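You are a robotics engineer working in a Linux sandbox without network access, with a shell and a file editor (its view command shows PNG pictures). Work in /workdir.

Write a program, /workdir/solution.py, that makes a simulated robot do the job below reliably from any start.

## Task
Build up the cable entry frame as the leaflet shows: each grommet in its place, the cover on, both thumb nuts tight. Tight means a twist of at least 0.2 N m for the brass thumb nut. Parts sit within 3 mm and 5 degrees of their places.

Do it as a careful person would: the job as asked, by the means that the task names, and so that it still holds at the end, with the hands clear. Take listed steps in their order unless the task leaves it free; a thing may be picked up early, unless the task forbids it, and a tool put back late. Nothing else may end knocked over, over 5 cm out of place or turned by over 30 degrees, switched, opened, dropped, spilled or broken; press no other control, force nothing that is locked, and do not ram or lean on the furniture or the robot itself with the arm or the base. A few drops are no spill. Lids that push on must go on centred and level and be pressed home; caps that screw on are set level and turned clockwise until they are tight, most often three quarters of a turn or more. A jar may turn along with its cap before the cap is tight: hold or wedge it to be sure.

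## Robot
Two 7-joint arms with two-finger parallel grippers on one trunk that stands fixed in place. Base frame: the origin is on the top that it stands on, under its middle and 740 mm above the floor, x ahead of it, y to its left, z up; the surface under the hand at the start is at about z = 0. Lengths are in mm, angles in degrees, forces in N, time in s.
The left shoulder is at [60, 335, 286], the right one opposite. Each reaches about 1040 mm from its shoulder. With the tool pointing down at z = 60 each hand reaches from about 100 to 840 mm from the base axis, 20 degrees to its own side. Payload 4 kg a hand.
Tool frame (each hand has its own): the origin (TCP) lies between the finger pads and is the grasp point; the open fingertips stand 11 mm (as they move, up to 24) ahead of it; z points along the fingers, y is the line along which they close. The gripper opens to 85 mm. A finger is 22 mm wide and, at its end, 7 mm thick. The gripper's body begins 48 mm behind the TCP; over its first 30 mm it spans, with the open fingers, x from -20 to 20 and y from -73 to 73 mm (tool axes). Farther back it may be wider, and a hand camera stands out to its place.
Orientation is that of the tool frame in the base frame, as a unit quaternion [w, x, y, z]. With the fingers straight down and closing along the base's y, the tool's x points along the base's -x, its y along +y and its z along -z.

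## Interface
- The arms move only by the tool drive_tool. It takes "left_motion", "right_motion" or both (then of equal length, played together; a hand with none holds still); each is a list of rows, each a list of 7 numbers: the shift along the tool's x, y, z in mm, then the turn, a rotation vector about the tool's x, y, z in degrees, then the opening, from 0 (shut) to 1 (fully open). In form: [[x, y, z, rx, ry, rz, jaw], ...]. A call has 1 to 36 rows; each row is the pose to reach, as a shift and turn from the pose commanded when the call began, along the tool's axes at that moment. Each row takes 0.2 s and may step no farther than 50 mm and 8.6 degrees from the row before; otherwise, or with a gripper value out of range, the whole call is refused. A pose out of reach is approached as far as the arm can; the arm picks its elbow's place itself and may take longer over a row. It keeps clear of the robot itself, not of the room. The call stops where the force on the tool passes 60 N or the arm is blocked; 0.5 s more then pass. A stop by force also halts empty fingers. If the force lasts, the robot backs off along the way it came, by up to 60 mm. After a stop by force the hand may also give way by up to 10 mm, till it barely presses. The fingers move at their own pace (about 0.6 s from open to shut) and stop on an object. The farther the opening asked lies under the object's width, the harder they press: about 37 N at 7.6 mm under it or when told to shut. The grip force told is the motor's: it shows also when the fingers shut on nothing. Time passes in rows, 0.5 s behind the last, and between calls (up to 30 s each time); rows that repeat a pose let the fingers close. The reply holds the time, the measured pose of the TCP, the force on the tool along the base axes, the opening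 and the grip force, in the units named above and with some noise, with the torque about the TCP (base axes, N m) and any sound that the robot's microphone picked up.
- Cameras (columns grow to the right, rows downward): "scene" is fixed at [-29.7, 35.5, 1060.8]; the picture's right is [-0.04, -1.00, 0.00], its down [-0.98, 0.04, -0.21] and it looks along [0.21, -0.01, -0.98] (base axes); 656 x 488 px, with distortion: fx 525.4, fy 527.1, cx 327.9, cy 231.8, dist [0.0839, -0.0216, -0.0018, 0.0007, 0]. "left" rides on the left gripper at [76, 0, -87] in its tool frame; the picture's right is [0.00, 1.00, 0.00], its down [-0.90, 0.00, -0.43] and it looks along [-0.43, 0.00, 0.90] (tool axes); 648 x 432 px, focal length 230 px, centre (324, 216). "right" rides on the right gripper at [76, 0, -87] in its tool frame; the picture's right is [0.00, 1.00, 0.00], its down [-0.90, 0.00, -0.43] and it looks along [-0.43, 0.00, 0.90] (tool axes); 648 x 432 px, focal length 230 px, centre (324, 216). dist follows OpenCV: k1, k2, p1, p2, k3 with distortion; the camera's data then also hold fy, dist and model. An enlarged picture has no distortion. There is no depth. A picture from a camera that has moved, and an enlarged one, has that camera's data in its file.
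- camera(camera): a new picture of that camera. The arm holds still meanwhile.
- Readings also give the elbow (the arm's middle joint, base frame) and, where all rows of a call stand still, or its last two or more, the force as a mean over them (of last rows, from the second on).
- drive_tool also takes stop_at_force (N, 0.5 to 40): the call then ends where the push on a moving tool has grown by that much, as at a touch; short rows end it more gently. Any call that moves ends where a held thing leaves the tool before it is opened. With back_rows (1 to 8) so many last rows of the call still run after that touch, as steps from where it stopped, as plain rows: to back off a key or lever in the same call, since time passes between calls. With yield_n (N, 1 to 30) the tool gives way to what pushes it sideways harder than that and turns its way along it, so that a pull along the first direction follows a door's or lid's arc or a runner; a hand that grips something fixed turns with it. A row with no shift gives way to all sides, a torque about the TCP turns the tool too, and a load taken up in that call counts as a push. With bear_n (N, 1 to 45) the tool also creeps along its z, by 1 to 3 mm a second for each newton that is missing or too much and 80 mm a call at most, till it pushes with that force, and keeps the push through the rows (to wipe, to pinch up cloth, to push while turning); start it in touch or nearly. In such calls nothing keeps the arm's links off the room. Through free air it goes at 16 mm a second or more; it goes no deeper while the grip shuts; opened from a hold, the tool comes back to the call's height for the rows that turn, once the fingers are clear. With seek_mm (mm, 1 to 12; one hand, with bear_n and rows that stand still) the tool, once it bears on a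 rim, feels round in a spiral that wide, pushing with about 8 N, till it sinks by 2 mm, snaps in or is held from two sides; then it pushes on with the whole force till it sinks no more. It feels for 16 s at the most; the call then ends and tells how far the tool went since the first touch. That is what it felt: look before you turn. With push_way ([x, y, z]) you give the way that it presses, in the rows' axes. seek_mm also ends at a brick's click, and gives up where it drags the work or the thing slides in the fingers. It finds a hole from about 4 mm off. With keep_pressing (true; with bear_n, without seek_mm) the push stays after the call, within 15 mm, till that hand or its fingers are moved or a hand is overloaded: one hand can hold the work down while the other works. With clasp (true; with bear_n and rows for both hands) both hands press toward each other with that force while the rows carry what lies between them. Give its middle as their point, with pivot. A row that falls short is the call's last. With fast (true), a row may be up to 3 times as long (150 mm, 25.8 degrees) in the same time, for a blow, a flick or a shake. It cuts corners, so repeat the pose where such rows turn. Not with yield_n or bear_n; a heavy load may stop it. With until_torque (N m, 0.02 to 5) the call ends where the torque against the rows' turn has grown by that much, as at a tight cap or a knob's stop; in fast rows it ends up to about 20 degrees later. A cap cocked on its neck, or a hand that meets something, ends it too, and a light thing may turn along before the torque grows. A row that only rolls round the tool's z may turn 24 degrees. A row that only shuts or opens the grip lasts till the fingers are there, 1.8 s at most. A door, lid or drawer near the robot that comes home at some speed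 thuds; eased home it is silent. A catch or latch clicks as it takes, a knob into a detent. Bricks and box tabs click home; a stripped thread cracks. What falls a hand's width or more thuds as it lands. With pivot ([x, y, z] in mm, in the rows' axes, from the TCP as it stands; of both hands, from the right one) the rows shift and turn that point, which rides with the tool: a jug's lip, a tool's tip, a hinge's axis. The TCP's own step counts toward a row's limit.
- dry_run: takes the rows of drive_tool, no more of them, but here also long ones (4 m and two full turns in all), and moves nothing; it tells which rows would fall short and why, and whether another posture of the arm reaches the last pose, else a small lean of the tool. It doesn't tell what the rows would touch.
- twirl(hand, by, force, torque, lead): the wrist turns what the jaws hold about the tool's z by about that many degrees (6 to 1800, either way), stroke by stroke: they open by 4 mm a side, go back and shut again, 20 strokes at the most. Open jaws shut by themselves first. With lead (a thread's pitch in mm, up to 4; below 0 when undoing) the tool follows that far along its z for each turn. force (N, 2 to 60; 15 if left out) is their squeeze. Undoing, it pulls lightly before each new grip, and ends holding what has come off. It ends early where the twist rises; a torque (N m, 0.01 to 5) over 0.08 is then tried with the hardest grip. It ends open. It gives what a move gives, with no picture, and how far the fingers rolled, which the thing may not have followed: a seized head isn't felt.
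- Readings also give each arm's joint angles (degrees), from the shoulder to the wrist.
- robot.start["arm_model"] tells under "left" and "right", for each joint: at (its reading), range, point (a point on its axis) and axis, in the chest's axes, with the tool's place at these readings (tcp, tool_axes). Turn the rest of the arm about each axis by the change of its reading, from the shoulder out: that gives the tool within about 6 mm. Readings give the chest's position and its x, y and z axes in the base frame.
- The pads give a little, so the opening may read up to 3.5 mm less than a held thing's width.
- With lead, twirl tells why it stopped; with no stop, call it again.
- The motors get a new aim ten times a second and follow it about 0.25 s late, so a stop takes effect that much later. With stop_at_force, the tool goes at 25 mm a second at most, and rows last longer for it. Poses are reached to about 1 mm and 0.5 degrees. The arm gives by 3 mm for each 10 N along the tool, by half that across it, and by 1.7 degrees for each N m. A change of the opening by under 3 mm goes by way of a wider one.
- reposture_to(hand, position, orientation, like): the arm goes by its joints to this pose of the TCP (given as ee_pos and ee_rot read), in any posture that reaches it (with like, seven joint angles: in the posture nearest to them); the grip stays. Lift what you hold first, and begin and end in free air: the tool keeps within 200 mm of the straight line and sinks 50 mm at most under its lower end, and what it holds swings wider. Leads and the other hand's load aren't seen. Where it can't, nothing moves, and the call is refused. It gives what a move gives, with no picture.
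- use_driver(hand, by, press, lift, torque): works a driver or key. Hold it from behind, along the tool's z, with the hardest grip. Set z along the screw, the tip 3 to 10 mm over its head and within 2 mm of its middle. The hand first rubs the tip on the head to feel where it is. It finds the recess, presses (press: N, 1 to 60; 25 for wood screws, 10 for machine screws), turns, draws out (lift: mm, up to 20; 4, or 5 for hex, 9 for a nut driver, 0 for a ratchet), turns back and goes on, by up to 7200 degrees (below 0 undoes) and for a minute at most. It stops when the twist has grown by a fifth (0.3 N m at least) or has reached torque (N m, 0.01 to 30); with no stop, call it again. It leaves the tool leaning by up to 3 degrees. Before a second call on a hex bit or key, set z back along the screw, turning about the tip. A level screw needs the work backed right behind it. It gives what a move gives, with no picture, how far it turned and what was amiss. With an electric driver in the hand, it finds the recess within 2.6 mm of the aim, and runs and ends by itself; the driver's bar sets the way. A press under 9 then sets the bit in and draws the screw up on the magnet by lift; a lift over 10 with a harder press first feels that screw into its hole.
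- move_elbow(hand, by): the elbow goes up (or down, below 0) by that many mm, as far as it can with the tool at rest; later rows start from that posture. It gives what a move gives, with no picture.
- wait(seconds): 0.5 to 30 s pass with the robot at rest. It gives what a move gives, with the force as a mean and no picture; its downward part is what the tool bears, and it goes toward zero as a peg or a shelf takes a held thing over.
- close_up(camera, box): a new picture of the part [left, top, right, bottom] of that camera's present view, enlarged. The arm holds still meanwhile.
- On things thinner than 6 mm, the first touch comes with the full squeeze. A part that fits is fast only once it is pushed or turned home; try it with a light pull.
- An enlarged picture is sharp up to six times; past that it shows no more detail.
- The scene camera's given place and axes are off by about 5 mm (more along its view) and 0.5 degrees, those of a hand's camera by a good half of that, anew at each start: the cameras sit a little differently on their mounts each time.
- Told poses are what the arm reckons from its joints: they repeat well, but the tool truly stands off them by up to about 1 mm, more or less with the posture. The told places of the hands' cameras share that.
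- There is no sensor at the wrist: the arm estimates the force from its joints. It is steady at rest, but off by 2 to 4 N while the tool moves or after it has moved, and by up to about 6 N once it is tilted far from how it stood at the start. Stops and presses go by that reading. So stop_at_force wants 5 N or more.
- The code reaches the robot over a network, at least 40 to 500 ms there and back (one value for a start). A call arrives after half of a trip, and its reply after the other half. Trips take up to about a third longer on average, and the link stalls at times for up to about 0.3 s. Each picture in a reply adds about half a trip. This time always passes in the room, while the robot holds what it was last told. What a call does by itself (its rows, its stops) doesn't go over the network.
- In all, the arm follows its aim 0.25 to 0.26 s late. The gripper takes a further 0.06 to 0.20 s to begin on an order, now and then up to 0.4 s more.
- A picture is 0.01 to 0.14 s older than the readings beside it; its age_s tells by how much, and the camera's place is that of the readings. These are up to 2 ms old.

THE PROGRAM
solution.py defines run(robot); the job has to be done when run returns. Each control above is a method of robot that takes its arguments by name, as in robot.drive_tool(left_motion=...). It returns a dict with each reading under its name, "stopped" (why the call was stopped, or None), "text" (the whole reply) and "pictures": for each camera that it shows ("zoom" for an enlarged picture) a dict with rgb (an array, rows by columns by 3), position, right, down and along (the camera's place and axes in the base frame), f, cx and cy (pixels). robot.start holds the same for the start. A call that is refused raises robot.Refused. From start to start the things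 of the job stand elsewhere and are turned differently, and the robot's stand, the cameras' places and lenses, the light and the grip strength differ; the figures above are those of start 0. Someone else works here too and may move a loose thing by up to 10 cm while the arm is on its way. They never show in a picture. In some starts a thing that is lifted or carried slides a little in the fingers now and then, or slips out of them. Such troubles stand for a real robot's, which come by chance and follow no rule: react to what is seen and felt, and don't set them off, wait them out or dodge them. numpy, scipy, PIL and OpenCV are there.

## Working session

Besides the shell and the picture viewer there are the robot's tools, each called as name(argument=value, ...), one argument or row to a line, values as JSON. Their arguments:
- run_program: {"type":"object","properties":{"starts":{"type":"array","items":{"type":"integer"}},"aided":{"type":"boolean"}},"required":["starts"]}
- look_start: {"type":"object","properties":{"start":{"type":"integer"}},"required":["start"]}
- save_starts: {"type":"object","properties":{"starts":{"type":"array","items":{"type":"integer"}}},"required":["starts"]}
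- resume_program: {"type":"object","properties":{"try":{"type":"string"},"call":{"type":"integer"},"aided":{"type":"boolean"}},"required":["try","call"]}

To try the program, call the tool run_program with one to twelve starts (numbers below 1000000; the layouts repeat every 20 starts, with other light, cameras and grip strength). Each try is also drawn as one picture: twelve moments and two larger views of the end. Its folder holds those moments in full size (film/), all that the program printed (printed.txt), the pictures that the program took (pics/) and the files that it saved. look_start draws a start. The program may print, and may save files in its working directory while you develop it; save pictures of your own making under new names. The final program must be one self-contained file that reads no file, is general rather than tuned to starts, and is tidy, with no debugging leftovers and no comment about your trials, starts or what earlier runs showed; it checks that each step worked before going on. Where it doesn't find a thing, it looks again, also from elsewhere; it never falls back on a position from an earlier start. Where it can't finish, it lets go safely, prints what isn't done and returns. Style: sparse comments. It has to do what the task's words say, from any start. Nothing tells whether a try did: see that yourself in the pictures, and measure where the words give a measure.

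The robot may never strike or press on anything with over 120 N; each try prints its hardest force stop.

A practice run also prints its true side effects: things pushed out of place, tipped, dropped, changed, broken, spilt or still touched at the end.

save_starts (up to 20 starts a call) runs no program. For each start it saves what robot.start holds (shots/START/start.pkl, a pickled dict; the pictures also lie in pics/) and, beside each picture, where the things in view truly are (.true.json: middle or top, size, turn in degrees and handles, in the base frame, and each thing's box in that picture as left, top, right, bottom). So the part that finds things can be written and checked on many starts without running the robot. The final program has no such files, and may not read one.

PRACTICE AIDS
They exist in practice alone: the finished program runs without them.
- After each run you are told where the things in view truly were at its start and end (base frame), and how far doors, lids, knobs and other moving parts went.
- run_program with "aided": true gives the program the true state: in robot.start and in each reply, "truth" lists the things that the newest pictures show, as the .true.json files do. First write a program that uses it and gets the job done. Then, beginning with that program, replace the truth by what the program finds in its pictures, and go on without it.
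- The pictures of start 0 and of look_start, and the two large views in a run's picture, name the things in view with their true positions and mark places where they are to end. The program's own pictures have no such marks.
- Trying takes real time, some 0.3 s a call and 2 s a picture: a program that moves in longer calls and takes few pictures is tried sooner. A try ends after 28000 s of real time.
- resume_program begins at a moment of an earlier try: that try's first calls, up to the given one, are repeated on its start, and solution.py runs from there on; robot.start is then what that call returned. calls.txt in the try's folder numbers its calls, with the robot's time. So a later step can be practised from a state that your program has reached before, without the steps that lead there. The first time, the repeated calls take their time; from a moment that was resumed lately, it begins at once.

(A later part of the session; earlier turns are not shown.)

```bash
cd /workdir && cat src/30_fit.py src/40_arm.py
```

```text
# ---------------------------------------------------------------- fitting shapes to pictures

class View:
    """A picture from a hand's camera, with the tool's pose and opening at that time."""

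    def __init__(self, picture, tool, mount, opening):
        self.rgb = picture["rgb"]
        self.f = picture["f"]
        self.centre = np.array([picture["cx"], picture["cy"]]) - 0.5
        self.tool, self.mount, self.opening = tool, mount, opening
        self.tone = cv2.GaussianBlur(np.log(self.rgb.astype(np.float32) + 25), (0, 0), 0.8)

    @property
    def camera(self):
        return self.tool @ self.mount

    def pixels(self, local):
        return self.centre + self.f * local[..., :2] / np.maximum(local[..., 2:], 1.0)

    def project(self, points):
        return self.pixels(apply(inv(self.camera), points))

    def inside(self, uv, margin=2):
        size = np.array(self.rgb.shape[1::-1])
        return ((uv >= margin) & (uv <= size - 1 - margin)).all(axis=-1)

    def on_level(self, uv, z):
        uv = np.asarray(uv, float)
        ray = np.concatenate([(uv - self.centre) / self.f, np.ones(uv.shape[:-1] + (1,))], axis=-1)
        ray, eye = ray @ self.camera[:3, :3].T, self.camera[:3, 3]
        return eye + ray * ((z - eye[2]) / np.minimum(ray[..., 2], -1e-6))[..., None]

    def free(self, points, screens=(), skin=-1.0):
        """Which of these points are in the picture and hidden by none of the (shape, pose) screens."""
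        ok = self.inside(self.project(points))
        for shape, T in screens:
            back = inv(T)
            ok[ok] = ~shape.hides(apply(back, self.camera[:3, 3]), apply(back, points[ok]), skin)
        return ok

    def hand(self):
        return hand_shape(round(self.opening * 2) / 2), self.tool


def sample(image, uv):
    flat = np.asarray(uv, np.float32).reshape(-1, 2)
    rows = np.concatenate([flat, np.zeros((-len(flat) % 512, 2), np.float32)]).reshape(-1, 512, 2)
    got = cv2.remap(image, rows, None, cv2.INTER_LINEAR, borderMode=cv2.BORDER_REPLICATE)
    return got.reshape((-1,) + image.shape[2:])[:len(flat)].reshape(np.shape(uv)[:-1] + image.shape[2:])


def outline(view, shape, local, screens):
    """The edge points of a shape, posed in the camera's frame, that the picture shows."""
    i = shape.seen_from(inv(local)[:3, 3])
    i = i[view.free(apply(view.camera @ local, shape.points[i]), screens)]
    p = apply(local, shape.points[i])
    uv = view.pixels(p)
    along = view.pixels(p + 0.1 * shape.tangents[i] @ local[:3, :3].T) - uv
    size = norm(along) / 0.1 * p[:, 2] / view.f
    keep = size > 0.2
    along = unit(along[keep])
    return i[keep], uv[keep], along[:, ::-1] * [-1, 1], np.minimum(size[keep], 1), view.f / p[keep, 2]


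def nearest_edges(view, uv, normals, reach):
    """Offset (px) and strength of the picture's edge that best continues each model edge."""
    steps = np.arange(-np.ceil(reach) - 2, np.ceil(reach) + 3)
    line = uv[:, None] + steps[:, None] * normals[:, None]
    along = (normals[:, ::-1] * [1, -1])[:, None]
    tone = np.mean([sample(view.tone, line + k * along) for k in (-3, -1.5, 0, 1.5, 3)], axis=0)
    slope = norm(tone[:, 2:] - tone[:, :-2]) / 2
    left, mid, right = slope[:, :-2], slope[:, 1:-1], slope[:, 2:]
    merit = np.sqrt(mid) * (mid >= left) * (mid >= right) * np.exp(-1.5 * (steps[2:-2] / reach) ** 2)
    best = np.arange(len(uv)), merit.argmax(axis=1)
    bend = np.minimum(left[best] - 2 * mid[best] + right[best], -1e-9)
    offset = steps[2:-2][best[1]] + np.clip((left[best] - right[best]) / (2 * bend), -0.5, 0.5)
    return offset, mid[best] * (merit[best] > 0)


def fit(terms, spread, reaches=(3, 2, 1.2, 0.7, 0.5, 0.4)):
    """Finds the numbers x, each about 0 +- spread, that lay model edges on the pictures' edges.

    terms(x) lists (view, shape, its pose in the camera's frame, screens).
    Returns x and the share of the model's edges that the pictures bear out.
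    """
    spread = np.asarray(spread, float)
    x, support = np.zeros(len(spread)), 0.0
    for reach in reaches:
        found = []
        for view, shape, local, screens in terms(x):
            i, uv, normals, size, scale = outline(view, shape, local, screens)
            if len(i) == 0:
                found.append((shape.points[i], uv, normals, size, size, size + 1))
                continue
            offset, strength = nearest_edges(view, uv, normals, max(2.0, reach * np.median(scale)))
            trust = np.clip((strength - 0.012) / 0.03, 0, 1)
            found.append((shape.points[i], uv + offset[:, None] * normals, normals, size, trust, scale))
        size, trust, scale = (np.concatenate([f[k] for f in found]) for k in (3, 4, 5))
        if len(size) < 8:
            return x, 0.0

        def misfit(y):
            return np.concatenate([((view.pixels(apply(local, f[0])) - f[1]) * f[2]).sum(axis=1)
                                   for (view, _, local, _), f in zip(terms(y), found)]) / scale

        error = misfit(x)
        slopes = np.stack([(misfit(x + 0.01 * e) - error) / 0.01 for e in np.eye(len(x))], axis=1)
        width, step = np.maximum(0.35 * reach, 0.6 / scale), np.zeros(len(x))
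        for _ in range(5):
            weight = size * trust / (1 + ((error + slopes @ step) / width) ** 2) ** 2 / (3 * width) ** 2
            step = -np.linalg.solve(slopes.T @ (slopes * weight[:, None]) + np.diag(spread ** -2),
                                    slopes.T @ (weight * error) + x / spread ** 2)
        x = x + step
        close = np.abs(error + slopes @ step) < np.maximum(0.3, 1.0 / scale)
        support = (size * np.minimum(1, 3 * trust) * close).sum() / size.sum()
    return x, support


def edge_maps(view, slack):
    """For eight directions, how strong an edge lies within slack px of each pixel."""
    dx, dy = (cv2.Sobel(view.tone, cv2.CV_32F, *d, scale=0.125) for d in ((1, 0), (0, 1)))
    xx, yy, xy = (dx * dx).sum(axis=2), (dy * dy).sum(axis=2), (dx * dy).sum(axis=2)
    direction = np.arctan2(2 * xy, xx - yy) / 2
    size = np.sqrt(xx + yy)
    floor = 1.5 * np.median(size)
    strength = np.maximum(size - floor, 0) / (size + floor + 0.02)
    disc = cv2.getStructuringElement(cv2.MORPH_ELLIPSE, (2 * int(slack) + 1,) * 2)
    maps = [cv2.dilate((strength * np.cos(direction - k * np.pi / 8) ** 12).astype(np.float32), disc)
            for k in range(8)]
    return np.stack([cv2.GaussianBlur(m, (0, 0), max(0.5, slack / 2)) for m in maps])


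def search(view, shape, poses, shifts, slack, screens=(), keep=3):
    """The best (score, pose) pairs among the poses, each tried at all shifts; slack is in mm."""
    back = inv(view.camera)
    maps = edge_maps(view, slack * view.f / max(40, (back @ poses[0])[2, 3]))
    limit = np.array(view.rgb.shape[1::-1]) - 1
    ranked = []
    for T in poses:
        i, _, normals, size, _ = outline(view, shape, back @ T, screens)
        if len(i) < 20:
            continue
        few = slice(None, None, len(i) // 200 + 1)
        bins = np.round(np.arctan2(normals[few, 1], normals[few, 0]) * 8 / np.pi).astype(int) % 8
        uv = view.pixels(apply(back @ T, shape.points[i[few]]) + (shifts @ back[:3, :3].T)[:, None])
        uv = np.clip(np.round(uv), 0, limit).astype(int)
        score = maps[bins, uv[..., 1], uv[..., 0]] @ size[few] / size[few].sum()
        ranked.append((score.max(), pose(shifts[score.argmax()]) @ T))
    return sorted(ranked, key=lambda r: -r[0])[:keep]


def grid(x, y, z=0.0, step=1.0):
    axes = [np.arange(-int(r / step), int(r / step) + 1) * step for r in (x, y, z)]
    return np.stack(np.meshgrid(*axes), axis=-1).reshape(-1, 3)


def refine(views, shape, T, spread, screens=(), reaches=(2, 1.2, 0.7, 0.5, 0.4)):
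    """Fits a shape near pose T; spread is that of its shift and turn along the base axes."""
    def moved(x):
        return pose(T[:3, 3] + x[:3], x[3:]) @ pose(-T[:3, 3]) @ T

    x, support = fit(lambda x: [(v, shape, inv(v.camera) @ moved(x), [v.hand(), *screens]) for v in views],
                     spread, reaches)
    return moved(x), support


def find_mount(views):
    """Where the camera truly sits on the hand, from pictures of the finger pads."""
    view, pads = views[0], [pads_shape(v.opening) for v in views]
    best = (view.mount, 0.0)
    for depth in range(-9, 10, 3):
        start = view.tool @ pose(depth * view.mount[:3, 2])
        across = grid(9, 9, step=0.75) @ view.camera[:3, :3].T
        for _, T in search(view, pads[0], [start], across, 0.6):
            rough = inv(T) @ view.camera
            x, support = fit(lambda x: [(v, s, inv(rough @ pose(x[:3], x[3:])), ()) for v, s in zip(views, pads)],
                             (3, 3, 3, 0.3, 0.3, 0.3), (1.5, 1, 0.6, 0.4, 0.3, 0.3))
            best = max(best, (rough @ pose(x[:3], x[3:]), support), key=lambda b: b[1])
    return best


# ---------------------------------------------------------------- arms

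DOWN = pose(turn=(0, 180, 0))
MOUNT = pose((76.3, 0, -86.8), (0, -25.47, 0)) @ at(yaw=90)


class Trouble(Exception):
    pass


def hand_pose(position, yaw, pitch=0.0):
    """Fingers down; with a pitch above 0 they lean so that the camera rises."""
    return at(*position, yaw) @ pose(turn=(0, pitch, 0)) @ DOWN


def heading(T):
    """A tool pose as a turn about the vertical and the lean that is left."""
    upright = T @ DOWN
    yaw = np.degrees(np.arctan2(upright[1, 0] - upright[0, 1], upright[0, 0] + upright[1, 1]))
    return yaw, turn_of(at(yaw=-yaw) @ upright)


class Arm:
    def __init__(self, robot, name):
        self.robot, self.name = robot, name
        self.side = 1 if name == "left" else -1
        joint = robot.start["arm_model"][name]["point"]
        self.shoulder = np.add(robot.start["chest position"], [*joint[0][:2], joint[1][2]])
        self.mount = MOUNT
        self.read(robot.start)
        self.aim = self.tool
        self.jaw = self.opening

    def read(self, reply):
        w, *xyz = reply[self.name + "_ee_rot"]
        self.tool = pose(reply[self.name + "_ee_pos"], Rotation.from_quat([*xyz, w]).as_rotvec(degrees=True))
        self.opening = reply[self.name + "_opening"]
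        self.force = np.array(reply[self.name + "_force"])
        self.torque = np.array(reply[self.name + "_torque"])
        self.wrist = reply[self.name + "_joint angles"][6]
        self.reply = reply
        self.stopped = reply["stopped"]

    def easy_yaw(self, position):
        """The yaw at which the wrist stands in the middle of its range."""
        x, y = np.subtract(position[:2], self.shoulder[:2])
        return np.degrees(np.arctan2(y, x)) + self.side * 168

    def wind(self, T):
        return wrap(heading(T)[0] - self.easy_yaw(T[:3, 3]))

    def path(self, goals, step=45.0):
        """Poses from the present aim through the goals, turning the way that the wrist allows."""
        poses, here = [], self.aim
        yaw = heading(here)[0]
        middle = self.easy_yaw(here[:3, 3]) - self.side * self.wrist
        yaw = middle + wrap(yaw - middle)
        for goal in goals:
            near = yaw + wrap(heading(goal)[0] - yaw)
            far = self.easy_yaw(goal[:3, 3]) + self.wind(goal)
            end = near if abs(near - yaw) < 15 else far
            a, b = np.r_[here[:3, 3], yaw, heading(here)[1]], np.r_[goal[:3, 3], end, heading(goal)[1]]
            n = int(max(1, np.ceil(norm((b - a)[:3]) / step), np.ceil(norm((b - a)[3:]) / 7.5)))
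            poses += [at(*v[:4]) @ pose(turn=v[4:]) @ DOWN for v in np.linspace(a, b, n + 1)[1:]]
            here, yaw = goal, end
        return poses

    def rows(self, poses, jaw):
        rows, before = [], np.zeros(3)
        for T in poses:
            step = inv(self.aim) @ T
            turn = turn_of(step)
            turn = min((turn + k * 360 * unit(turn) for k in (0, -1)), key=lambda t: norm(t - before))
            rows.append([float(v) for v in (*step[:3, 3], *turn, np.clip(jaw / 85, 0, 1))])
            before = turn
        return rows

    def after(self, reply, goal):
        self.read(reply)
        off = inv(goal) @ self.tool
        there = not self.stopped and norm(off[:3, 3]) < 2.5 and norm(turn_of(off)) < 1.2
        self.aim = goal if there else self.tool
        return there

    def go(self, *goals, jaw=None, step=45.0, hold=0, **options):
        """Moves through the goals; tells whether the last one was reached."""
        self.jaw = self.jaw if jaw is None else jaw
        poses = self.path(goals or [self.aim], step)
        poses += poses[-1:] * hold
        for part in np.array_split(np.array(poses), -(-len(poses) // 22)):
            reply = self.robot.drive_tool(**{self.name + "_motion": self.rows(part, self.jaw)}, **options)
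            if not self.after(reply, part[-1]):
                return False
        return True

    def look(self, points=None, margin=10.0, most=6.0):
        """A picture, enlarged on these points if any are given."""
        if points is None:
            picture = self.robot.camera(camera=self.name)["pictures"][self.name]
        else:
            whole = self.robot.start["pictures"][self.name]
            size = np.array(whole["rgb"].shape[1::-1])
            local = apply(inv(self.tool @ self.mount), points)
            uv = [whole["cx"], whole["cy"]] + whole["f"] * local[:, :2] / np.maximum(local[:, 2:], 20)
            edge = margin * whole["f"] / max(20, local[:, 2].min())
            low, high = np.maximum(uv.min(axis=0) - edge, 0), np.minimum(uv.max(axis=0) + edge, size)
            span = np.ceil(np.clip(((high - low) / size).max(), 1 / most, 1) * 216) / 216 * size
            corner = np.round(np.clip((low + high - span) / 2, 0, size - span))
            window = [int(round(v)) for v in (*corner, *(corner + span))]
            picture = self.robot.close_up(camera=self.name, box=window)["pictures"]["zoom"]
        axes = Rotation.from_matrix(np.c_[picture["right"], picture["down"], picture["along"]]).as_matrix()
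        tool = self.tool.copy()
        tool[:3, :3] = axes @ MOUNT[:3, :3].T
        return View(picture, tool, self.mount, self.opening)
```

```bash
cd /workdir && cat dev/dbg.py dev/exp.py dev/lib.py dev/mont.py tmp/truth.py
```

```text
import pickle as _pk
_n = [0]
def keep(view, name):
    _n[0] += 1
    _pk.dump(dict(rgb=view.rgb, f=view.f, cx=view.centre[0]+.5, cy=view.centre[1]+.5, tool=view.tool, mount=view.mount, opening=view.opening), open(f'{name}.pkl', 'wb'))
    return view
np.set_printoptions(precision=2, suppress=True, linewidth=200)
def st(a, tag=''):
    r = a.reply
    print(tag, a.name, 't', r['time_s'], 'p', a.tool[:3, 3], 'err', a.tool[:3, 3]-a.aim[:3, 3], 'yaw %.1f' % heading(a.tool)[0], heading(a.tool)[1], 'F', a.force, 'T', a.torque, 'open', a.opening, 'grip', r[a.name+'_grasp_force'], 'q', r[a.name+'_joint angles'], a.stopped or '', r.get('sound', ''))
def corners(shape, T):
    return apply(T, shape.corners)
def run(robot):
    a, b = Arm(robot, 'left'), Arm(robot, 'right')
    b.go(hand_pose((300, -520, 330), -90))
    a.go(hand_pose((310, 90, 200), 90), hold=2)
    vs = []
    for j in (85, 34):
        a.go(jaw=j, hold=3)
        vs.append(a.look(corners(pads_shape(a.opening), a.tool), 3))
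    a.mount, s = find_mount(vs); print('mount', s)
    F = at(310, 90, 0, -90)
    def pick(shape, T, depth, width, yaw, name):
        G = hand_pose(T[:3, 3] + [0, 0, depth], yaw)
        a.go(hand_pose([*a.aim[:2, 3], 170], heading(a.aim)[0]), hand_pose([*T[:2, 3], 170], yaw), at(z=45) @ G, jaw=width+14, hold=3); st(a, 'hover')
        v = keep(a.look(corners(shape, T), 6), name+'_hover')
        T, s = refine([v], shape, T, (3, 3, .5, .5, .5, 3 if shape is not NUT else .01), [(FRAME, F)]); print('part', T[:3, 3], yaw_of(T), s)
        if shape is not NUT: yaw = yaw + wrap(yaw_of(T)-yaw, 180)
        G = hand_pose(T[:3, 3] + [0, 0, depth], yaw)
        a.go(at(z=25) @ G, G, hold=2, stop_at_force=10); st(a, 'down')
        a.go(jaw=width-5, hold=4); st(a, 'shut')
        H = inv(a.tool) @ T
        a.go(at(z=40) @ G, hold=2); st(a, 'up')
        return inhand(shape, H, name+'_up')[0]
    def inhand(shape, H, name, extra=None):
        pts = corners(shape, a.tool @ H)
        v = keep(a.look(pts if extra is None else np.r_[pts, extra], 5), name)
        T, s = refine([v], shape, v.tool @ H, (2, 2, 2, 2, 2, 2)); H2 = inv(v.tool) @ T
        D = H2 @ inv(H)
        print(name, 'held', H2[:3, 3], 'was', H[:3, 3], turn_of(D), s)
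        return H2, v
    def put(shape, H, local, above, name, push):
        nonlocal F
        target = F @ local
        if shape is NUT:
            G = hand_pose(target[:3, 3] + [0, 0, H[2, 3]], 90)
            H = inv(G) @ target @ pose(-(inv(target) @ G @ H)[:3, 3]*0) ; H[:3, 3] = H0[:3, 3]
        else:
            if abs(wrap(heading(target @ inv(H))[0] - 90)) > 90: local = local @ at(yaw=180)
        local = inv(F) @ (F @ local)
        G = F @ local @ inv(H)
        G = hand_pose(G[:3, 3], heading(G)[0])
        up = 98 + 15 + 35 
        a.go(hand_pose([*a.aim[:2, 3], 170], heading(a.aim)[0]), hand_pose([*G[:2, 3], 170], heading(G)[0]), at(z=above) @ G, hold=3); st(a, 'above')
        H, v = inhand(shape, H, name+'_above', apply(F @ at(local[0, 3]), [(x, y, z) for x in (-45, 45) for y in (-10, 10) for z in (60, 80)]))
        F2, s = refine([v], FRAME, F, (1, 1, .5, .1, .1, .2), [(shape, v.tool @ H)]); print('frame', F2[:3, 3], yaw_of(F2), s)
        F = F2
        T = F @ local
        if shape is NUT: G = hand_pose(T[:3, 3] + [0, 0, H[2, 3]], 90)
        else:
            G = T @ inv(H); G = hand_pose(G[:3, 3], heading(G)[0]); G[:3, 3] += T[:3, 3] - (G @ H)[:3, 3]
        a.go(at(z=above) @ G, hold=2); st(a, 'aligned')
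        for z in np.linspace(above, -push, 5)[1:]:
            ok = a.go(at(z=z) @ G, stop_at_force=12, hold=2); st(a, 'z %.1f rel %.2f' % (z, a.tool[2, 3]-G[2, 3]))
            if not ok: print(a.reply['text'].split('chest')[0][-300:]); break
        return G, H
    for name, T, slot in (('black', at(400, 114, 11.5, -34), (-2, 0)), ('grey', at(416, -6, 11.5, -115), (-1, 0)), ('blue', at(438, 371, 11.5, -111), (-2, 1))):
        yaw = 110 + wrap(yaw_of(T)-110, 180)
        H = pick(GROMMET, T, 22, 20, yaw, name)
        local = at(slot[0]*PITCH, 0, FLOOR+11.5+ROW*slot[1])
        G, H = put(GROMMET, H, local, 60-ROW*slot[1], name, 3)
        a.go(jaw=28, hold=3); st(a, 'open')
        a.go(at(z=80) @ G, hold=2); st(a, 'away')
        v = keep(a.look(corners(GROMMET, F @ local), 25), name+'_in')
        T, s = refine([v], GROMMET, F @ local, (1, 1, 1, 1, 1, 1), [(FRAME, F)]); print('seated', (inv(F @ local) @ T)[:3, 3], s)
    H = pick(COVER, at(570, 321, 6.5, 163), 21, 20, 163, 'cover')
    G, H = put(COVER, H, at(0, 0, POST_TOP+6.5), 30, 'cover', 3)
    a.go(jaw=30, hold=3); st(a, 'open')
    a.go(at(z=80) @ G, hold=2); st(a, 'away')
    keep(a.look(corners(FRAME, F), 5), 'cover_in')
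    H0 = H = pick(NUT, at(403, 47, 7.5), 21, 25, 90, 'nut')
    G, H = put(NUT, H, at(-STUD_X, 0, STUD_TOP+7.5), 30, 'nut', 8)
    print('CALLS END')
    for k in range(3):
        r = robot.twirl(hand='left', by=720, force=15, torque=0.3, lead=1.0)
        a.after(r, a.aim); st(a, 'twirl'); print(r['text'], [k for k in r])
        keep(a.look(apply(F, [(-90, -15, 80), (-60, 15, 115)]), 10), f'twirl{k}')
import glob,pickle,os,json
for _f in sorted(glob.glob('/workdir/src/*.py')):
    exec(compile(open(_f).read(),_f,'exec'))
np.set_printoptions(precision=2,suppress=True,linewidth=200)
import sys; sys.path.insert(0,'/workdir/dev')
from mont import mont
M0=np.eye(4); M0[:3,:3]=np.c_[[0,1,0],[-0.9028,0,-0.43],[-0.43,0,0.9028]]; M0[:3,:3]=Rotation.from_matrix(M0[:3,:3]).as_matrix(); M0[:3,3]=[76.3,0,-86.8]
def oldview(f,h,mount=None):
    p,s=pickle.load(open(f,'rb'))
    C=Rotation.from_matrix(np.c_[p['right'],p['down'],p['along']]).as_matrix()
    T=np.eye(4); T[:3,:3]=C@M0[:3,:3].T; T[:3,3]=s[h+'_ee_pos']
    v=View(p,T,M0 if mount is None else mount,s[h+'_opening']); v.name=os.path.basename(f)[:-4]
    return v
def draw(view,items,scale=1,rot=True,col=(0,255,0)):
    im=np.ascontiguousarray(view.rgb[...,::-1])
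    im=cv2.resize(im,None,fx=scale,fy=scale,interpolation=cv2.INTER_CUBIC)
    for shape,local,screens in items:
        i,uv,n,size,sc=outline(view,shape,local,screens)
        for u in uv: cv2.circle(im,tuple(np.round(((u+.5)*scale-.5)*16).astype(int).tolist()),14,col,-1,cv2.LINE_AA,4)
    return np.ascontiguousarray(im[::-1,::-1]) if rot else im
def fitdims(terms,x0,spread,reaches):
    """like fit but shapes may change with x"""
    x0=np.array(x0,float);x=x0.copy();spread=np.array(spread,float)
    for reach in reaches:
        found=[]
        for view,shape,local,screens in terms(x):
            i,uv,n,size,scale=outline(view,shape,local,screens)
            if len(i)==0: found.append((shape.index[i],shape.share[i],uv,n,size,size,size+1)); continue
            off,st=nearest_edges(view,uv,n,max(2,reach*np.median(scale)))
            found.append((shape.index[i],shape.share[i],uv+off[:,None]*n,n,size,np.clip((st-.012)/.03,0,1),scale))
        size,trust,scale=(np.concatenate([f[k] for f in found]) for k in(4,5,6))
        def misfit(y):
            o=[]
            for (view,shape,local,_),f in zip(terms(y),found):
                e=shape.edges[f[0]];p=e[:,0]+(e[:,1]-e[:,0])*f[1][:,None]
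                o.append(((view.pixels(apply(local,p))-f[2])*f[3]).sum(1))
            return np.concatenate(o)/scale
        err=misfit(x);J=np.stack([(misfit(x+.01*e)-err)/.01 for e in np.eye(len(x))],1)
        width=np.maximum(.35*reach,.6/scale);step=np.zeros(len(x))
        for _ in range(6):
            w=size*trust/(1+((err+J@step)/width)**2)**2/(3*width)**2
            H=J.T@(J*w[:,None])+np.diag(spread**-2)
            step=-np.linalg.solve(H,J.T@(w*err)+(x-x0)/spread**2)
        x=x+step
        sup=(size*np.minimum(1,3*trust)*(np.abs(err+J@step)<np.maximum(.3,1/scale))).sum()/size.sum()
    return x,sup,np.sqrt(np.diag(np.linalg.inv(H)))
def ldv(f,mount=None):
    p=pickle.load(open(f,'rb'))
    v=View(p,p['tool'],p['mount'] if mount is None else mount,p['opening']); v.name=os.path.basename(f)[:-4]
    return v
import sys,pickle,cv2,numpy as np,os
def load(f):
    if f.endswith('.pkl'):
        p=pickle.load(open(f,'rb'))
        p=p[0] if isinstance(p,tuple) else p
        return np.ascontiguousarray(p['rgb'][...,::-1])
    return cv2.imread(f)
def mont(ims,cols,out,scale=1.0,labels=None):
    h=max(i.shape[0] for i in ims); w=max(i.shape[1] for i in ims)
    rows=(len(ims)+cols-1)//cols
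    M=np.zeros((rows*h,cols*w,3),np.uint8)
    for k,i in enumerate(ims):
        i=i.copy()
        if labels: cv2.putText(i,labels[k],(4,16),0,0.55,(0,255,255),2)
        M[k//cols*h:k//cols*h+i.shape[0],k%cols*w:k%cols*w+i.shape[1]]=i
    if scale!=1: M=cv2.resize(M,None,fx=scale,fy=scale,interpolation=cv2.INTER_AREA if scale<1 else cv2.INTER_CUBIC)
    cv2.imwrite(out,M)
if __name__=='__main__':
    out,cols,scale,rot=sys.argv[1],int(sys.argv[2]),float(sys.argv[3]),int(sys.argv[4])
    fs=sys.argv[5:]
    ims=[load(f) for f in fs]
    if rot: ims=[np.ascontiguousarray(i[::-1,::-1]) for i in ims]
    mont(ims,cols,out,scale,[os.path.basename(f)[:-4] for f in fs])
import json,pickle,numpy as np
def truth(i):
    out={}
    for c in ['scene','left','right']:
        for t in json.load(open(f'/workdir/shots/{i}/pics/000_{c}.true.json'))['things']:
            out[(t['name'],tuple(t['centre']))]=t
    return list(out.values())
if __name__=='__main__':
  for i in range(20):
    s=pickle.load(open(f'shots/{i}/start.pkl','rb'))
    T=truth(i)
    print(i,len(T),'L',s['left_ee_pos'],s['left_ee_rot'],'R',s['right_ee_pos'],s['right_ee_rot'],'ch',s['chest position'], 'sh',s['arm_model']['left']['point'][1])
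    print('   ','; '.join(f"{t['name'].replace(' grommet','').replace('brass thumb ','').replace('white parts ','').replace('frame ','')} {t['centre'][0]:.0f},{t['centre'][1]:.0f},{t['centre'][2]:.0f} y{t['yaw']:.0f}"+(f" T{t['tilt']}" if t['tilt'] else '') for t in T))
```

```bash
cd /workdir && python3 tmp/truth.py; cat shots/0/pics/000_scene.true.json | head -c 1500; echo; cat runs/006_start0/calls.txt | tail -30; ls runs/006_start0 runs/005_start0
```

```text
0 16 L [436.6, 144.3, 305.3] [0.0, 0.0, 1.0, 0.0] R [434.8, -149.2, 318.5] [0.0, 0.0, 1.0, 0.0] ch [0.2, 0.1, 285.9] sh [60.2, 335.4, 0.0]
    grey 416,-6,12 y-115; blue 438,371,12 y-111; black 400,114,12 y-34; grey 159,37,12 y43; red 230,71,12 y86; green 205,213,12 y-19; red 167,98,12 y165; grey 386,454,12 y87; blue 218,124,12 y89; black 141,-108,12 y157; cover 570,321,7 y163; nut 403,47,8 y91; nut 261,-142,12 y-108 T6; leaflet 556,36,133 y-89; tray 318,-189,6 y-90; tray 310,325,6 y-90
1 16 L [458.3, 38.6, 399.2] [0.0, 0.0, 1.0, 0.0] R [364.2, -281.0, 333.3] [0.001, 0.0, 1.0, 0.0] ch [-0.1, 0.1, 285.7] sh [62.9, 334.5, 0.0]
    grey 406,-194,12 y138; blue 146,15,12 y-73; black 158,93,12 y115; grey 197,235,12 y-134; red 404,-257,12 y112; green 332,129,16 y129; red 212,41,12 y-156; grey 463,249,12 y40; blue 218,-132,12 y28; black 160,-175,12 y-152; cover 544,65,7 y139; nut 388,-107,8 y-173; nut 170,-280,8 y-52; leaflet 572,-276,133 y-86; tray 310,-345,6 y-90; tray 325,144,6 y-92
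2 16 L [399.2, 495.5, 344.7] [0.0, 0.0, 1.0, 0.0] R [373.6, 43.0, 325.6] [-0.001, 0.0, 1.0, 0.001] ch [-0.1, 0.1, 285.7] sh [61.4, 335.2, 0.0]
    grey 147,50,12 y-45; blue 499,257,12 y90; black 529,356,12 y-37; grey 437,451,12 y125; red 247,-277,12 y-48; green 119,227,12 y-170; red 190,206,12 y-106; grey 427,266,12 y2; blue 230,97,12 y99; black 228,-10,12 y-121; cover 414,130,7 y-99; nut 158,-35,8 y157; nut 189,-94,8 y177; leaflet 583,-14,133 y-87; tray 310,-145,6 y-90; tray 310,325,6 y-90
3 16 L [436.6, 144.6, 350.4] [0.0, 0.0, 1.0, 0.001] R [432.5, -154.8, 353.4] [0.0, -0.001, 1.0, 0.0] ch [-0.1, 0.2, 285.9] sh [60.0, 335.4, 0.0]
    grey 208,-126,12 y4; blue 173,-49,12 y-125; black 437,-19,12 y69; grey 230,335,16 y-150; red 421,103,12 y15; green 248,270,16 y-128; red 340,137,12 y-161; grey 184,115,12 y111; blue 238,-40,12 y-3; black 418,36,12 y95; cover 431,341,7 y-97; nut 425,-209,8 y-150; nut 357,-415,8 y-81; leaflet 572,-69,133 y-92; tray 310,-245,6 y-90; tray 280,273,6 y-89
4 16 L [332.7, 175.4, 378.9] [0.0, 0.0, 1.0, 0.0] R [354.8, -125.1, 381.3] [0.0, 0.0, 1.0, 0.0] ch [0.1, 0.1, 285.7] sh [62.3, 334.8, 0.0]
    grey 152,86,12 y71; blue 157,448,12 y-1; black 444,451,12 y-67; grey 207,395,12 y36; red 226,59,12 y-127; green 232,193,12 y-168; red 184,-32,12 y-14; grey 412,67,12 y-64; blue 430,-195,12 y-173; black 138,-261,12 y170; cover 491,368,7 y179; nut 309,-182,12 y-9; nut 415,-84,8 y-142; leaflet 564,100,133 y-86; tray 310,-145,6 y-90; tray 310,325,6 y-90
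5 16 L [453.6, 74.6, 350.5] [0.0, -0.001, 1.0, 0.0] R [355.2, -291.3, 382.6] [-0.001, -0.001, 1.0, -0.001] ch [0.0, -0.1, 285.9] sh [61.8, 335.1, 0.0]
    grey 191,-7,12 y-88; blue 396,-32,12 y61; black 234,-15,12 y39; grey 388,36,12 y-126; red 381,-423,12 y-90; green 297,231,16 y103; red 123,201,12 y25; grey 486,185,12 y-45; blue 381,-144,12 y-47; black 176,-297,12 y107; cover 435,209,7 y-96; nut 431,-144,8 y-54; nut 225,-321,10 y-108 T20; leaflet 604,-85,133 y-85; tray 305,-290,6 y-89; tray 310,175,6 y-90
6 16 L [402.7, 220.6, 367.3] [0.0, 0.002, 1.0, 0.0] R [347.6, -143.3, 398.2] [0.0, 0.0, 1.0, 0.0] ch [-0.1, 0.0, 285.8] sh [59.9, 335.4, 0.0]
    grey 390,-52,12 y-35; blue 113,165,12 y23; black 184,44,12 y106; grey 375,115,12 y-145; red 147,-168,16 y82; green 171,171,12 y38; red 355,50,12 y17; grey 222,234,16 y41; blue 232,-358,12 y26; black 312,-7,12 y79; cover 367,299,7 y-91; nut 393,-189,8 y-118; nut 325,-77,8 y-72; leaflet 546,-60,133 y-83; tray 260,275,6 y-90; tray 138,-153,6 y-114
7 16 L [425.4, 174.9, 323.1] [0.0, 0.0, 1.0, 0.0] R [419.6, -188.5, 343.9] [0.001, 0.0, 1.0, 0.001] ch [-0.1, -0.0, 285.9] sh [59.9, 335.4, 0.0]
    grey 322,-50,12 y87; blue 368,86,12 y9; black 187,379,12 y-59; grey 363,21,12 y64; red 368,-297,12 y-88; green 370,-76,12 y179; red 221,190,16 y-115; grey 65,139,12 y-7; blue 159,-47,12 y-27; black 171,42,12 y123; cover 397,251,7 y103; nut 304,32,9 y-166 T11; nut 138,-206,8 y9; leaflet 530,-100,133 y-95; tray 263,216,6 y-100; tray 260,-245,6 y-90
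8 16 L [348.3, 142.2, 397.4] [0.0, 0.0, 1.0, 0.0] R [442.0, -124.5, 312.0] [0.0, 0.0, 1.0, 0.0] ch [-0.0, -0.1, 285.7] sh [61.6, 335.1, 0.0]
    grey 361,-39,12 y150; blue 197,97,12 y29; black 435,126,12 y-166; grey 140,95,12 y-136; red 418,-19,12 y59; green 398,431,12 y-83; red 449,339,12 y63; grey 295,267,16 y-78; blue 394,46,12 y-140; black 387,-153,12 y-82; cover 508,251,7 y-167; nut 184,-314,8 y139; nut 244,-131,12 y-87; leaflet 593,-59,133 y-82; tray 248,-177,6 y-100; tray 327,270,6 y-91
9 16 L [325.5, 325.0, 391.3] [0.0, 0.0, 1.0, 0.0] R [376.2, -13.8, 357.6] [0.0, 0.001, 1.0, 0.0] ch [-0.0, -0.0, 285.6] sh [65.4, 329.9, 0.0]
    grey 361,83,12 y24; blue 360,200,12 y48; black 176,-51,12 y11; grey 81,154,12 y-86; red 392,-253,12 y8; green 142,73,12 y57; red 160,358,12 y-163; grey 116,440,12 y108; blue 109,-209,12 y-122; black 345,-6,12 y-175; cover 424,353,7 y-91; nut 313,-133,12 y90; nut 141,-110,8 y116; leaflet 531,11,133 y-85; tray 260,275,6 y-90; tray 260,-195,6 y-90
10 16 L [369.6, 273.6, 384.8] [0.0, -0.001, 1.0, -0.001] R [360.3, -107.8, 366.8] [0.0, -0.001, 1.0, -0.001] ch [-0.1, 0.2, 285.8] sh [65.0, 328.1, 0.0]
    grey 112,-168,12 y-161; blue 196,89,12 y16; black 436,306,12 y-86; grey 106,235,12 y-155; red 187,-267,12 y-133; green 335,111,12 y-176; red 130,133,12 y-48; grey 401,427,12 y-14; blue 390,-197,12 y-80; black 317,-59,16 y141; cover 375,303,7 y-89; nut 335,35,8 y153; nut 136,-67,8 y-152; leaflet 539,-4,133 y-96; tray 276,-125,6 y-88; tray 260,325,6 y-90
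11 16 L [490.3, 405.1, 338.6] [0.001, 0.001, 1.0, 0.001] R [375.5, -14.2, 347.3] [0.0, 0.0, 1.0, 0.0] ch [-0.0, -0.1, 285.6] sh [62.9, 334.5, 0.0]
    grey 221,-95,12 y-69; blue 200,386,12 y-131; black 116,245,12 y48; grey 381,136,12 y32; red 353,-72,16 y27; green 444,279,12 y-34; red 220,187,12 y52; grey 381,199,12 y-142; blue 177,265,12 y56; black 405,66,12 y95; cover 288,579,7 y-158; nut 426,157,8 y-91; nut 187,135,8 y47; leaflet 586,61,133 y-94; tray 350,-71,6 y-77; tray 310,425,6 y-90
12 16 L [389.6, 244.3, 297.4] [0.001, 0.002, 1.0, 0.0] R [352.6, -130.5, 378.6] [0.0, 0.0, 1.0, 0.0] ch [-0.0, 0.1, 285.8] sh [64.2, 326.7, 0.0]
    grey 351,32,12 y162; blue 143,-140,12 y-53; black 381,361,12 y59; grey 49,246,12 y-156; red 465,-273,12 y148; green 380,141,12 y-59; red 423,85,12 y-133; grey 172,-65,12 y-95; blue 363,97,12 y-89; black 374,-328,12 y163; cover 315,436,7 y-8; nut 168,8,8 y-153; nut 306,81,9 y-43 T10; tray 260,275,6 y-90; leaflet 561,-23,133 y-92; tray 260,-195,6 y-90
13 16 L [471.5, 271.2, 342.7] [0.0, 0.0, 1.0, 0.0] R [374.2, -37.4, 355.3] [0.0, 0.0, 1.0, 0.0] ch [-0.1, -0.0, 285.8] sh [57.2, 334.6, 0.0]
    grey 370,-117,16 y-1; blue 202,103,12 y63; black 385,261,12 y-110; grey 249,300,16 y-161; red 200,36,12 y-132; green 140,99,12 y-150; red 466,303,12 y-122; grey 398,147,12 y66; blue 253,153,12 y-40; black 161,-163,12 y104; cover 427,451,7 y117; nut 369,71,8 y-99; nut 440,-5,8 y147; leaflet 585,8,133 y-89; tray 324,-159,6 y-85; tray 215,349,6 y-92
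14 15 L [542.7, -19.7, 304.2] [0.0, 0.0, 1.0, 0.0] R [374.5, -567.5, 399.4] [-0.001, 0.001, 1.0, 0.001] ch [0.1, 0.0, 285.8] sh [62.8, 334.6, 0.0]
    grey 316,-367,16 y66; blue 371,234,12 y-84; black 154,-138,12 y-41; grey 152,-78,12 y169; red 111,-250,12 y115; green 277,300,12 y121; red 354,-189,12 y-7; grey 150,128,12 y59; blue 205,-98,12 y-118; black 297,-424,16 y103; cover 378,83,7 y82; nut 189,-303,10 y152 T20; nut 401,-446,8 y-162; leaflet 555,-179,133 y-88; notebook 555,310,7 y6
15 16 L [365.9, 87.0, 343.7] [0.0, 0.0, 1.0, 0.0] R [329.8, -181.5, 390.8] [0.0, 0.0, 1.0, 0.0] ch [-0.0, 0.1, 285.9] sh [62.2, 334.9, 0.0]
    grey 222,-363,12 y59; blue 194,417,12 y-64; black 395,149,12 y-46; grey 319,213,16 y-91; red 366,-173,16 y90; green 78,203,12 y-127; red 213,79,12 y-175; grey 206,171,12 y-173; blue 179,-33,12 y136; black 174,-90,12 y-127; cover 420,278,7 y-83; nut 419,63,8 y126; nut 417,-9,8 y141; leaflet 591,-84,133 y-86; tray 310,-195,6 y-90; tray 310,275,6 y-90
16 16 L [474.9, 426.6, 383.5] [-0.001, 0.001, 1.0, 0.0] R [369.1, -73.5, 324.1] [0.001, 0.0, 1.0, 0.0] ch [0.0, 0.1, 285.7] sh [62.5, 334.8, 0.0]
    grey 379,-20,12 y-114; blue 246,281,16 y147; black 273,6,12 y88; grey 225,375,12 y94; red 203,-395,12 y0; green 330,276,12 y-81; red 97,112,12 y-5; grey 191,285,16 y67; blue 329,-36,12 y176; black 115,31,12 y155; cover 378,150,7 y-89; nut 360,-209,8 y23; nut 325,-83,8 y-24; leaflet 517,-46,133 y-93; notebook 505,410,7 y6; tray 210,-245,6 y-90
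17 16 L [542.5, -29.9, 332.4] [0.0, 0.001, 1.0, 0.0] R [370.9, -460.0, 380.8] [0.0, 0.0, 1.0, 0.0] ch [-0.1, -0.0, 286.0] sh [62.9, 334.6, 0.0]
    grey 394,-43,12 y135; blue 193,-112,12 y85; black 358,201,16 y14; grey 415,44,12 y57; red 357,-512,12 y-143; green 83,103,12 y-142; red 379,-162,12 y-121; grey 174,122,12 y-78; blue 377,-238,12 y94; black 71,-166,12 y-146; cover 562,84,7 y-178; nut 261,-288,12 y35; nut 185,-450,8 y35; leaflet 566,-248,133 y-98; tray 310,-345,6 y-90; tray 319,163,6 y-92
18 16 L [453.5, 75.4, 384.8] [0.0, 0.001, 1.0, -0.001] R [494.9, -433.0, 316.2] [0.001, 0.0, 1.0, 0.0] ch [0.1, 0.2, 285.8] sh [62.2, 334.9, 0.0]
    grey 218,-129,12 y6; blue 387,-76,12 y-46; black 383,-140,12 y62; grey 88,82,12 y-171; red 304,-420,12 y46; green 212,263,12 y-20; red 577,107,12 y67; grey 303,246,16 y-4; blue 158,-185,12 y105; black 261,-332,12 y90; cover 493,181,7 y-17; nut 226,-41,8 y143; nut 341,-291,12 y-45; leaflet 549,-165,133 y-87; tray 338,-280,6 y-82; tray 297,194,6 y-91
19 15 L [456.2, -57.0, 399.4] [0.0, 0.001, 1.0, 0.001] R [403.7, -427.7, 297.0] [0.0, 0.0, 1.0, 0.0] ch [0.0, -0.1, 285.7] sh [63.8, 333.8, 0.0]
    grey 166,-358,12 y-95; blue 429,232,12 y25; black 259,219,16 y-15; grey 442,177,12 y-155; red 233,16,12 y-56; green 85,200,12 y179; red 207,-133,12 y-153; grey 406,97,12 y-37; blue 411,-224,12 y16; black 294,-435,12 y-135; cover 413,-72,7 y79; nut 140,-248,8 y1; nut 287,-406,8 y-91; tray 310,-294,6 y-90; leaflet 568,-134,133 y-94
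{"time_s": 0.0, "things": [{"name": "grey grommet", "centre": [416.0, -6.0, 12.0], "size": [25.0, 20.0, 23.0], "yaw": -115.0, "tilt": 0, "foot_top_z": [0.0, 23.0], "box": [328, 126, 343, 142]}, {"name": "blue grommet", "centre": [438.0, 371.0, 12.0], "size": [25.0, 20.0, 23.0], "yaw": -111.0, "tilt": 0, "foot_top_z": [0.0, 23.0], "box": [147, 125, 165, 140]}, {"name": "black grommet", "centre": [400.0, 114.0, 12.0], "size": [25.0, 20.0, 23.0], "yaw": -34.0, "tilt": 0, "foot_top_z": [0.0, 23.0], "box": [271, 135, 286, 153]}, {"name": "grey grommet", "centre": [159.0, 37.0, 12.0], "size": [25.0, 20.0, 23.0], "yaw": 43.0, "tilt": 0, "foot_top_z": [0.0, 23.0], "box": [313, 246, 330, 263]}, {"name": "red grommet", "centre": [230.0, 71.0, 12.0], "size": [25.0, 20.0, 23.0], "yaw": 86.0, "tilt": 0, "foot_top_z": [0.0, 23.0], "box": [296, 215, 310, 228]}, {"name": "green grommet", "centre": [205.0, 213.0, 12.0], "size": [25.0, 20.0, 23.0], "yaw": -19.0, "tilt": 0, "foot_top_z": [0.0, 23.0], "box": [226, 228, 241, 245]}, {"name": "red grommet", "centre": [167.0, 98.0, 12.0], "size": [25.0, 20.0, 23.0], "yaw": 165.0, "tilt": 0, "foot_top_z": [0.0, 23.0], "box": [285, 244, 297, 260]}, {"name": "grey grommet", "centre": [386.0, 454.0, 12.0], "size": [25.0, 20.0, 23.0], "yaw": 87.0, "tilt": 0, "foot_top_z": [0.0, 23.0], "box": [106, 150, 124, 164]}, {"name": "blue grommet", "centre": [218.0, 124.0, 12.0], "size": [25.0, 20.0, 23.0], "yaw": 89.0, "tilt": 0, "foot_top_z": [0.0, 23.0], "box":
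57 91.6 s drive_tool
58 93.6 s drive_tool
59 94.8 s drive_tool
60 95.0 s close_up
61 99.1 s drive_tool
62 99.2 s close_up
63 100.3 s drive_tool
64 101.6 s drive_tool
65 103.5 s drive_tool
66 104.9 s drive_tool
67 105.1 s close_up
68 107.8 s drive_tool
69 107.9 s close_up
70 109.3 s drive_tool
71 111.2 s drive_tool
72 112.4 s drive_tool
73 112.5 s close_up
74 115.4 s drive_tool
75 115.6 s close_up
76 116.9 s drive_tool
77 118.3 s drive_tool
78 119.7 s drive_tool
79 121.2 s drive_tool
80 122.6 s drive_tool
81 125.3 s twirl
82 125.4 s close_up
83 127.6 s twirl
84 127.8 s close_up
85 130.0 s twirl
86 130.1 s close_up
runs/005_start0:
blue0.pkl
blue1.pkl
blue2.pkl
blue3.pkl
blue4.pkl
blue5.pkl
calls.txt
cov0.pkl
cov1.pkl
cov2.pkl
cov3.pkl
covall.pkl
film
film.png
left_f0.pkl
left_f1.pkl
left_f2.pkl
left_f3.pkl
left_f4.pkl
left_f5.pkl
left_f6.pkl
left_f7.pkl
left_f8.pkl
left_f9.pkl
left_fing0.pkl
left_fing1.pkl
left_fing2.pkl
left_fing3.pkl
left_fing4.pkl
left_fing5.pkl
other0.pkl
other0_T.pk
other1.pkl
other1_T.pk
pics
printed.txt
right_f0.pkl
right_f1.pkl
right_f2.pkl
right_f3.pkl
right_f4.pkl
right_f5.pkl
right_f6.pkl
right_f7.pkl
right_f8.pkl
right_f9.pkl
right_fing0.pkl
right_fing1.pkl
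right_fing2.pkl
right_fing3.pkl
right_fing4.pkl
right_fing5.pkl
solution.py

runs/006_start0:
black_above.pkl
black_hover.pkl
black_in.pkl
black_up.pkl
blue_above.pkl
blue_hover.pkl
blue_in.pkl
blue_up.pkl
calls.txt
cover_above.pkl
cover_hover.pkl
cover_in.pkl
cover_up.pkl
film
film.png
grey_above.pkl
grey_hover.pkl
grey_in.pkl
grey_up.pkl
nut_above.pkl
nut_hover.pkl
nut_up.pkl
pics
printed.txt
solution.py
twirl0.pkl
twirl1.pkl
twirl2.pkl
```

View /workdir/start0/pics/000_scene.png

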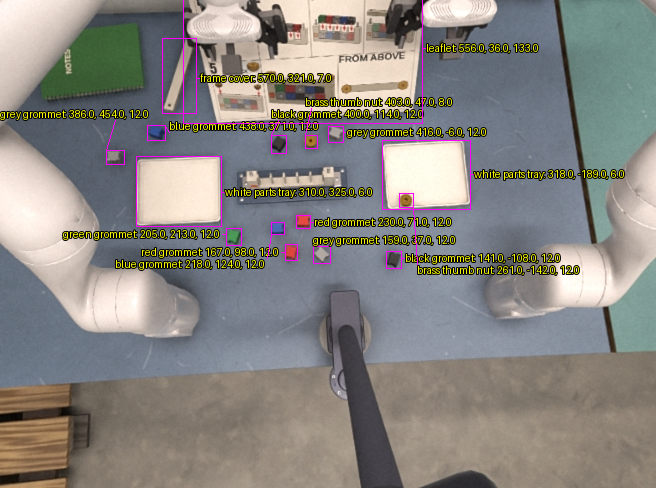

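```bash
cd /workdir && ls runs/003_start0 runs/004_start0 runs/003_start0/pics; cat runs/003_start0/solution.py | tail -40
```

```text
runs/003_start0:
calls.txt
film
film.png
fr.pkl
fr2.pkl
fr2z.pkl
fr2z1.pkl
fr2z3.pkl
frz.pkl
frz1.pkl
frz2.pkl
frz3.pkl
g1.pkl
g2.pkl
g3.pkl
g4.pkl
leaf.pkl
leaf0.pkl
leaf1.pkl
leaf2.pkl
leaf3.pkl
leaf4.pkl
leaf5.pkl
leaf6.pkl
leafz.pkl
nut.pkl
nut2.pkl
pics
printed.txt
solution.py

runs/003_start0/pics:
000_left.json
000_left.png
000_right.json
000_right.png
000_scene.json
000_scene.png
004_left.json
004_left.png
005_zoom.json
005_zoom.png
006_zoom.json
006_zoom.png
007_zoom.json
007_zoom.png
008_zoom.json
008_zoom.png
009_zoom.json
009_zoom.png
010_zoom.json
010_zoom.png
011_zoom.json
011_zoom.png
012_zoom.json
012_zoom.png
014_left.json
014_left.png
015_zoom.json
015_zoom.png
016_zoom.json
016_zoom.png
017_zoom.json
017_zoom.png
018_zoom.json
018_zoom.png
019_zoom.json
019_zoom.png
021_zoom.json
021_zoom.png
022_zoom.json
022_zoom.png
024_left.json
024_left.png
025_zoom.json
025_zoom.png
026_zoom.json
026_zoom.png
027_zoom.json
027_zoom.png
028_zoom.json
028_zoom.png
029_zoom.json
029_zoom.png
030_zoom.json
030_zoom.png

runs/004_start0:
calls.txt
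film
film.png
left_f0.pkl
left_f135.pkl
left_f180.pkl
left_f225.pkl
left_f270.pkl
left_f45.pkl
left_f90.pkl
left_fa0.pkl
left_fa135.pkl
left_fa180.pkl
left_fa225.pkl
left_fa270.pkl
left_fa45.pkl
left_fa90.pkl
left_fb0.pkl
left_fb135.pkl
left_fb180.pkl
left_fb225.pkl
left_fb270.pkl
left_fb45.pkl
left_fb90.pkl
left_fing0.pkl
left_fing1.pkl
left_fing2.pkl
left_fing3.pkl
left_fing4.pkl
left_fingl0.pkl
left_fingm2.pkl
left_fingm3.pkl
left_fingm4.pkl
left_fingr0.pkl
left_fingz0.pkl
left_fingz1.pkl
left_fingz2.pkl
left_fingz3.pkl
left_fingz4.pkl
other.pkl
pics
printed.txt
right_f0.pkl
right_f135.pkl
right_f180.pkl
right_f225.pkl
right_f270.pkl
right_f45.pkl
right_f90.pkl
right_fa0.pkl
right_fa135.pkl
right_fa180.pkl
right_fa225.pkl
right_fa270.pkl
right_fa45.pkl
right_fa90.pkl
right_fb0.pkl
right_fb135.pkl
right_fb180.pkl
right_fb225.pkl
right_fb270.pkl
right_fb45.pkl
right_fb90.pkl
right_fing0.pkl
right_fing1.pkl
right_fing2.pkl
right_fing3.pkl
right_fing4.pkl
right_fingl0.pkl
right_fingm2.pkl
right_fingm3.pkl
right_fingm4.pkl
right_fingr0.pkl
right_fingz0.pkl
right_fingz1.pkl
right_fingz2.pkl
right_fingz3.pkl
right_fingz4.pkl
sc.pkl
solution.py
        return s.save(name, s.rep['pictures'][cam])
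    def zoom(s, cam, pt, half, name):
        p, R = s.pose(cam)
        c = p + R @ [76, 0, -87]
        v = R.T @ (np.asarray(pt, float) - c)
        z = v @ [-.43, 0, .9028]
        u = 324 + 230*v[1]/z; w = 216 + 230*(v @ [-.9028, 0, -.43])/z
        box = [int(max(0,u-half*1.5)), int(max(0,w-half)), int(min(648,u+half*1.5)), int(min(432,w+half))]
        s.rep = s.r.close_up(camera=cam, box=box)
        z = s.rep['pictures']['zoom']
        print('zoom', name, box, {k: (v if k != 'rgb' else v.shape) for k, v in z.items()})
        return s.save(name, z)
def run(robot):
    b = Bot(robot)
    b.move('right', [350, -330, 330])
    print(b.last['text'])
    b.move('left', [370, 36, 300], down(0, 55))
    b.pic('left', 'leaf')
    print(b.rep.keys(), b.rep['text'])
    b.zoom('left', [556, 36, 133], 120, 'leafz')
    print(b.rep.keys(), b.rep['text'])
    for k, (y, z) in enumerate([(180, 190), (80, 190), (-20, 190), (-120, 190), (170, 70), (50, 70), (-90, 70)]):
        b.zoom('left', [460+z*0.68, y, z], 45, f'leaf{k}')
    b.move('left', [330, 90, 130], down(0, 0))
    b.pic('left', 'fr')
    b.zoom('left', [310, 90, 30], 110, 'frz')
    b.zoom('left', [310, 150, 40], 50, 'frz1')
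    b.zoom('left', [310, 90, 40], 50, 'frz2')
    b.zoom('left', [310, 30, 40], 50, 'frz3')
    b.zoom('left', [403, 47, 10], 36, 'nut')
    b.zoom('left', [400, 114, 10], 36, 'g1')
    b.zoom('left', [416, -6, 10], 36, 'g2')
    b.move('left', [270, 90, 100], down(0, 30))
    b.pic('left', 'fr2')
    b.zoom('left', [310, 90, 30], 110, 'fr2z')
    b.zoom('left', [310, 150, 40], 50, 'fr2z1')
    b.zoom('left', [310, 30, 40], 50, 'fr2z3')
    b.zoom('left', [230, 71, 10], 50, 'g3')
    b.zoom('left', [218, 124, 10], 50, 'g4')
    b.zoom('left', [403, 47, 10], 36, 'nut2')
```

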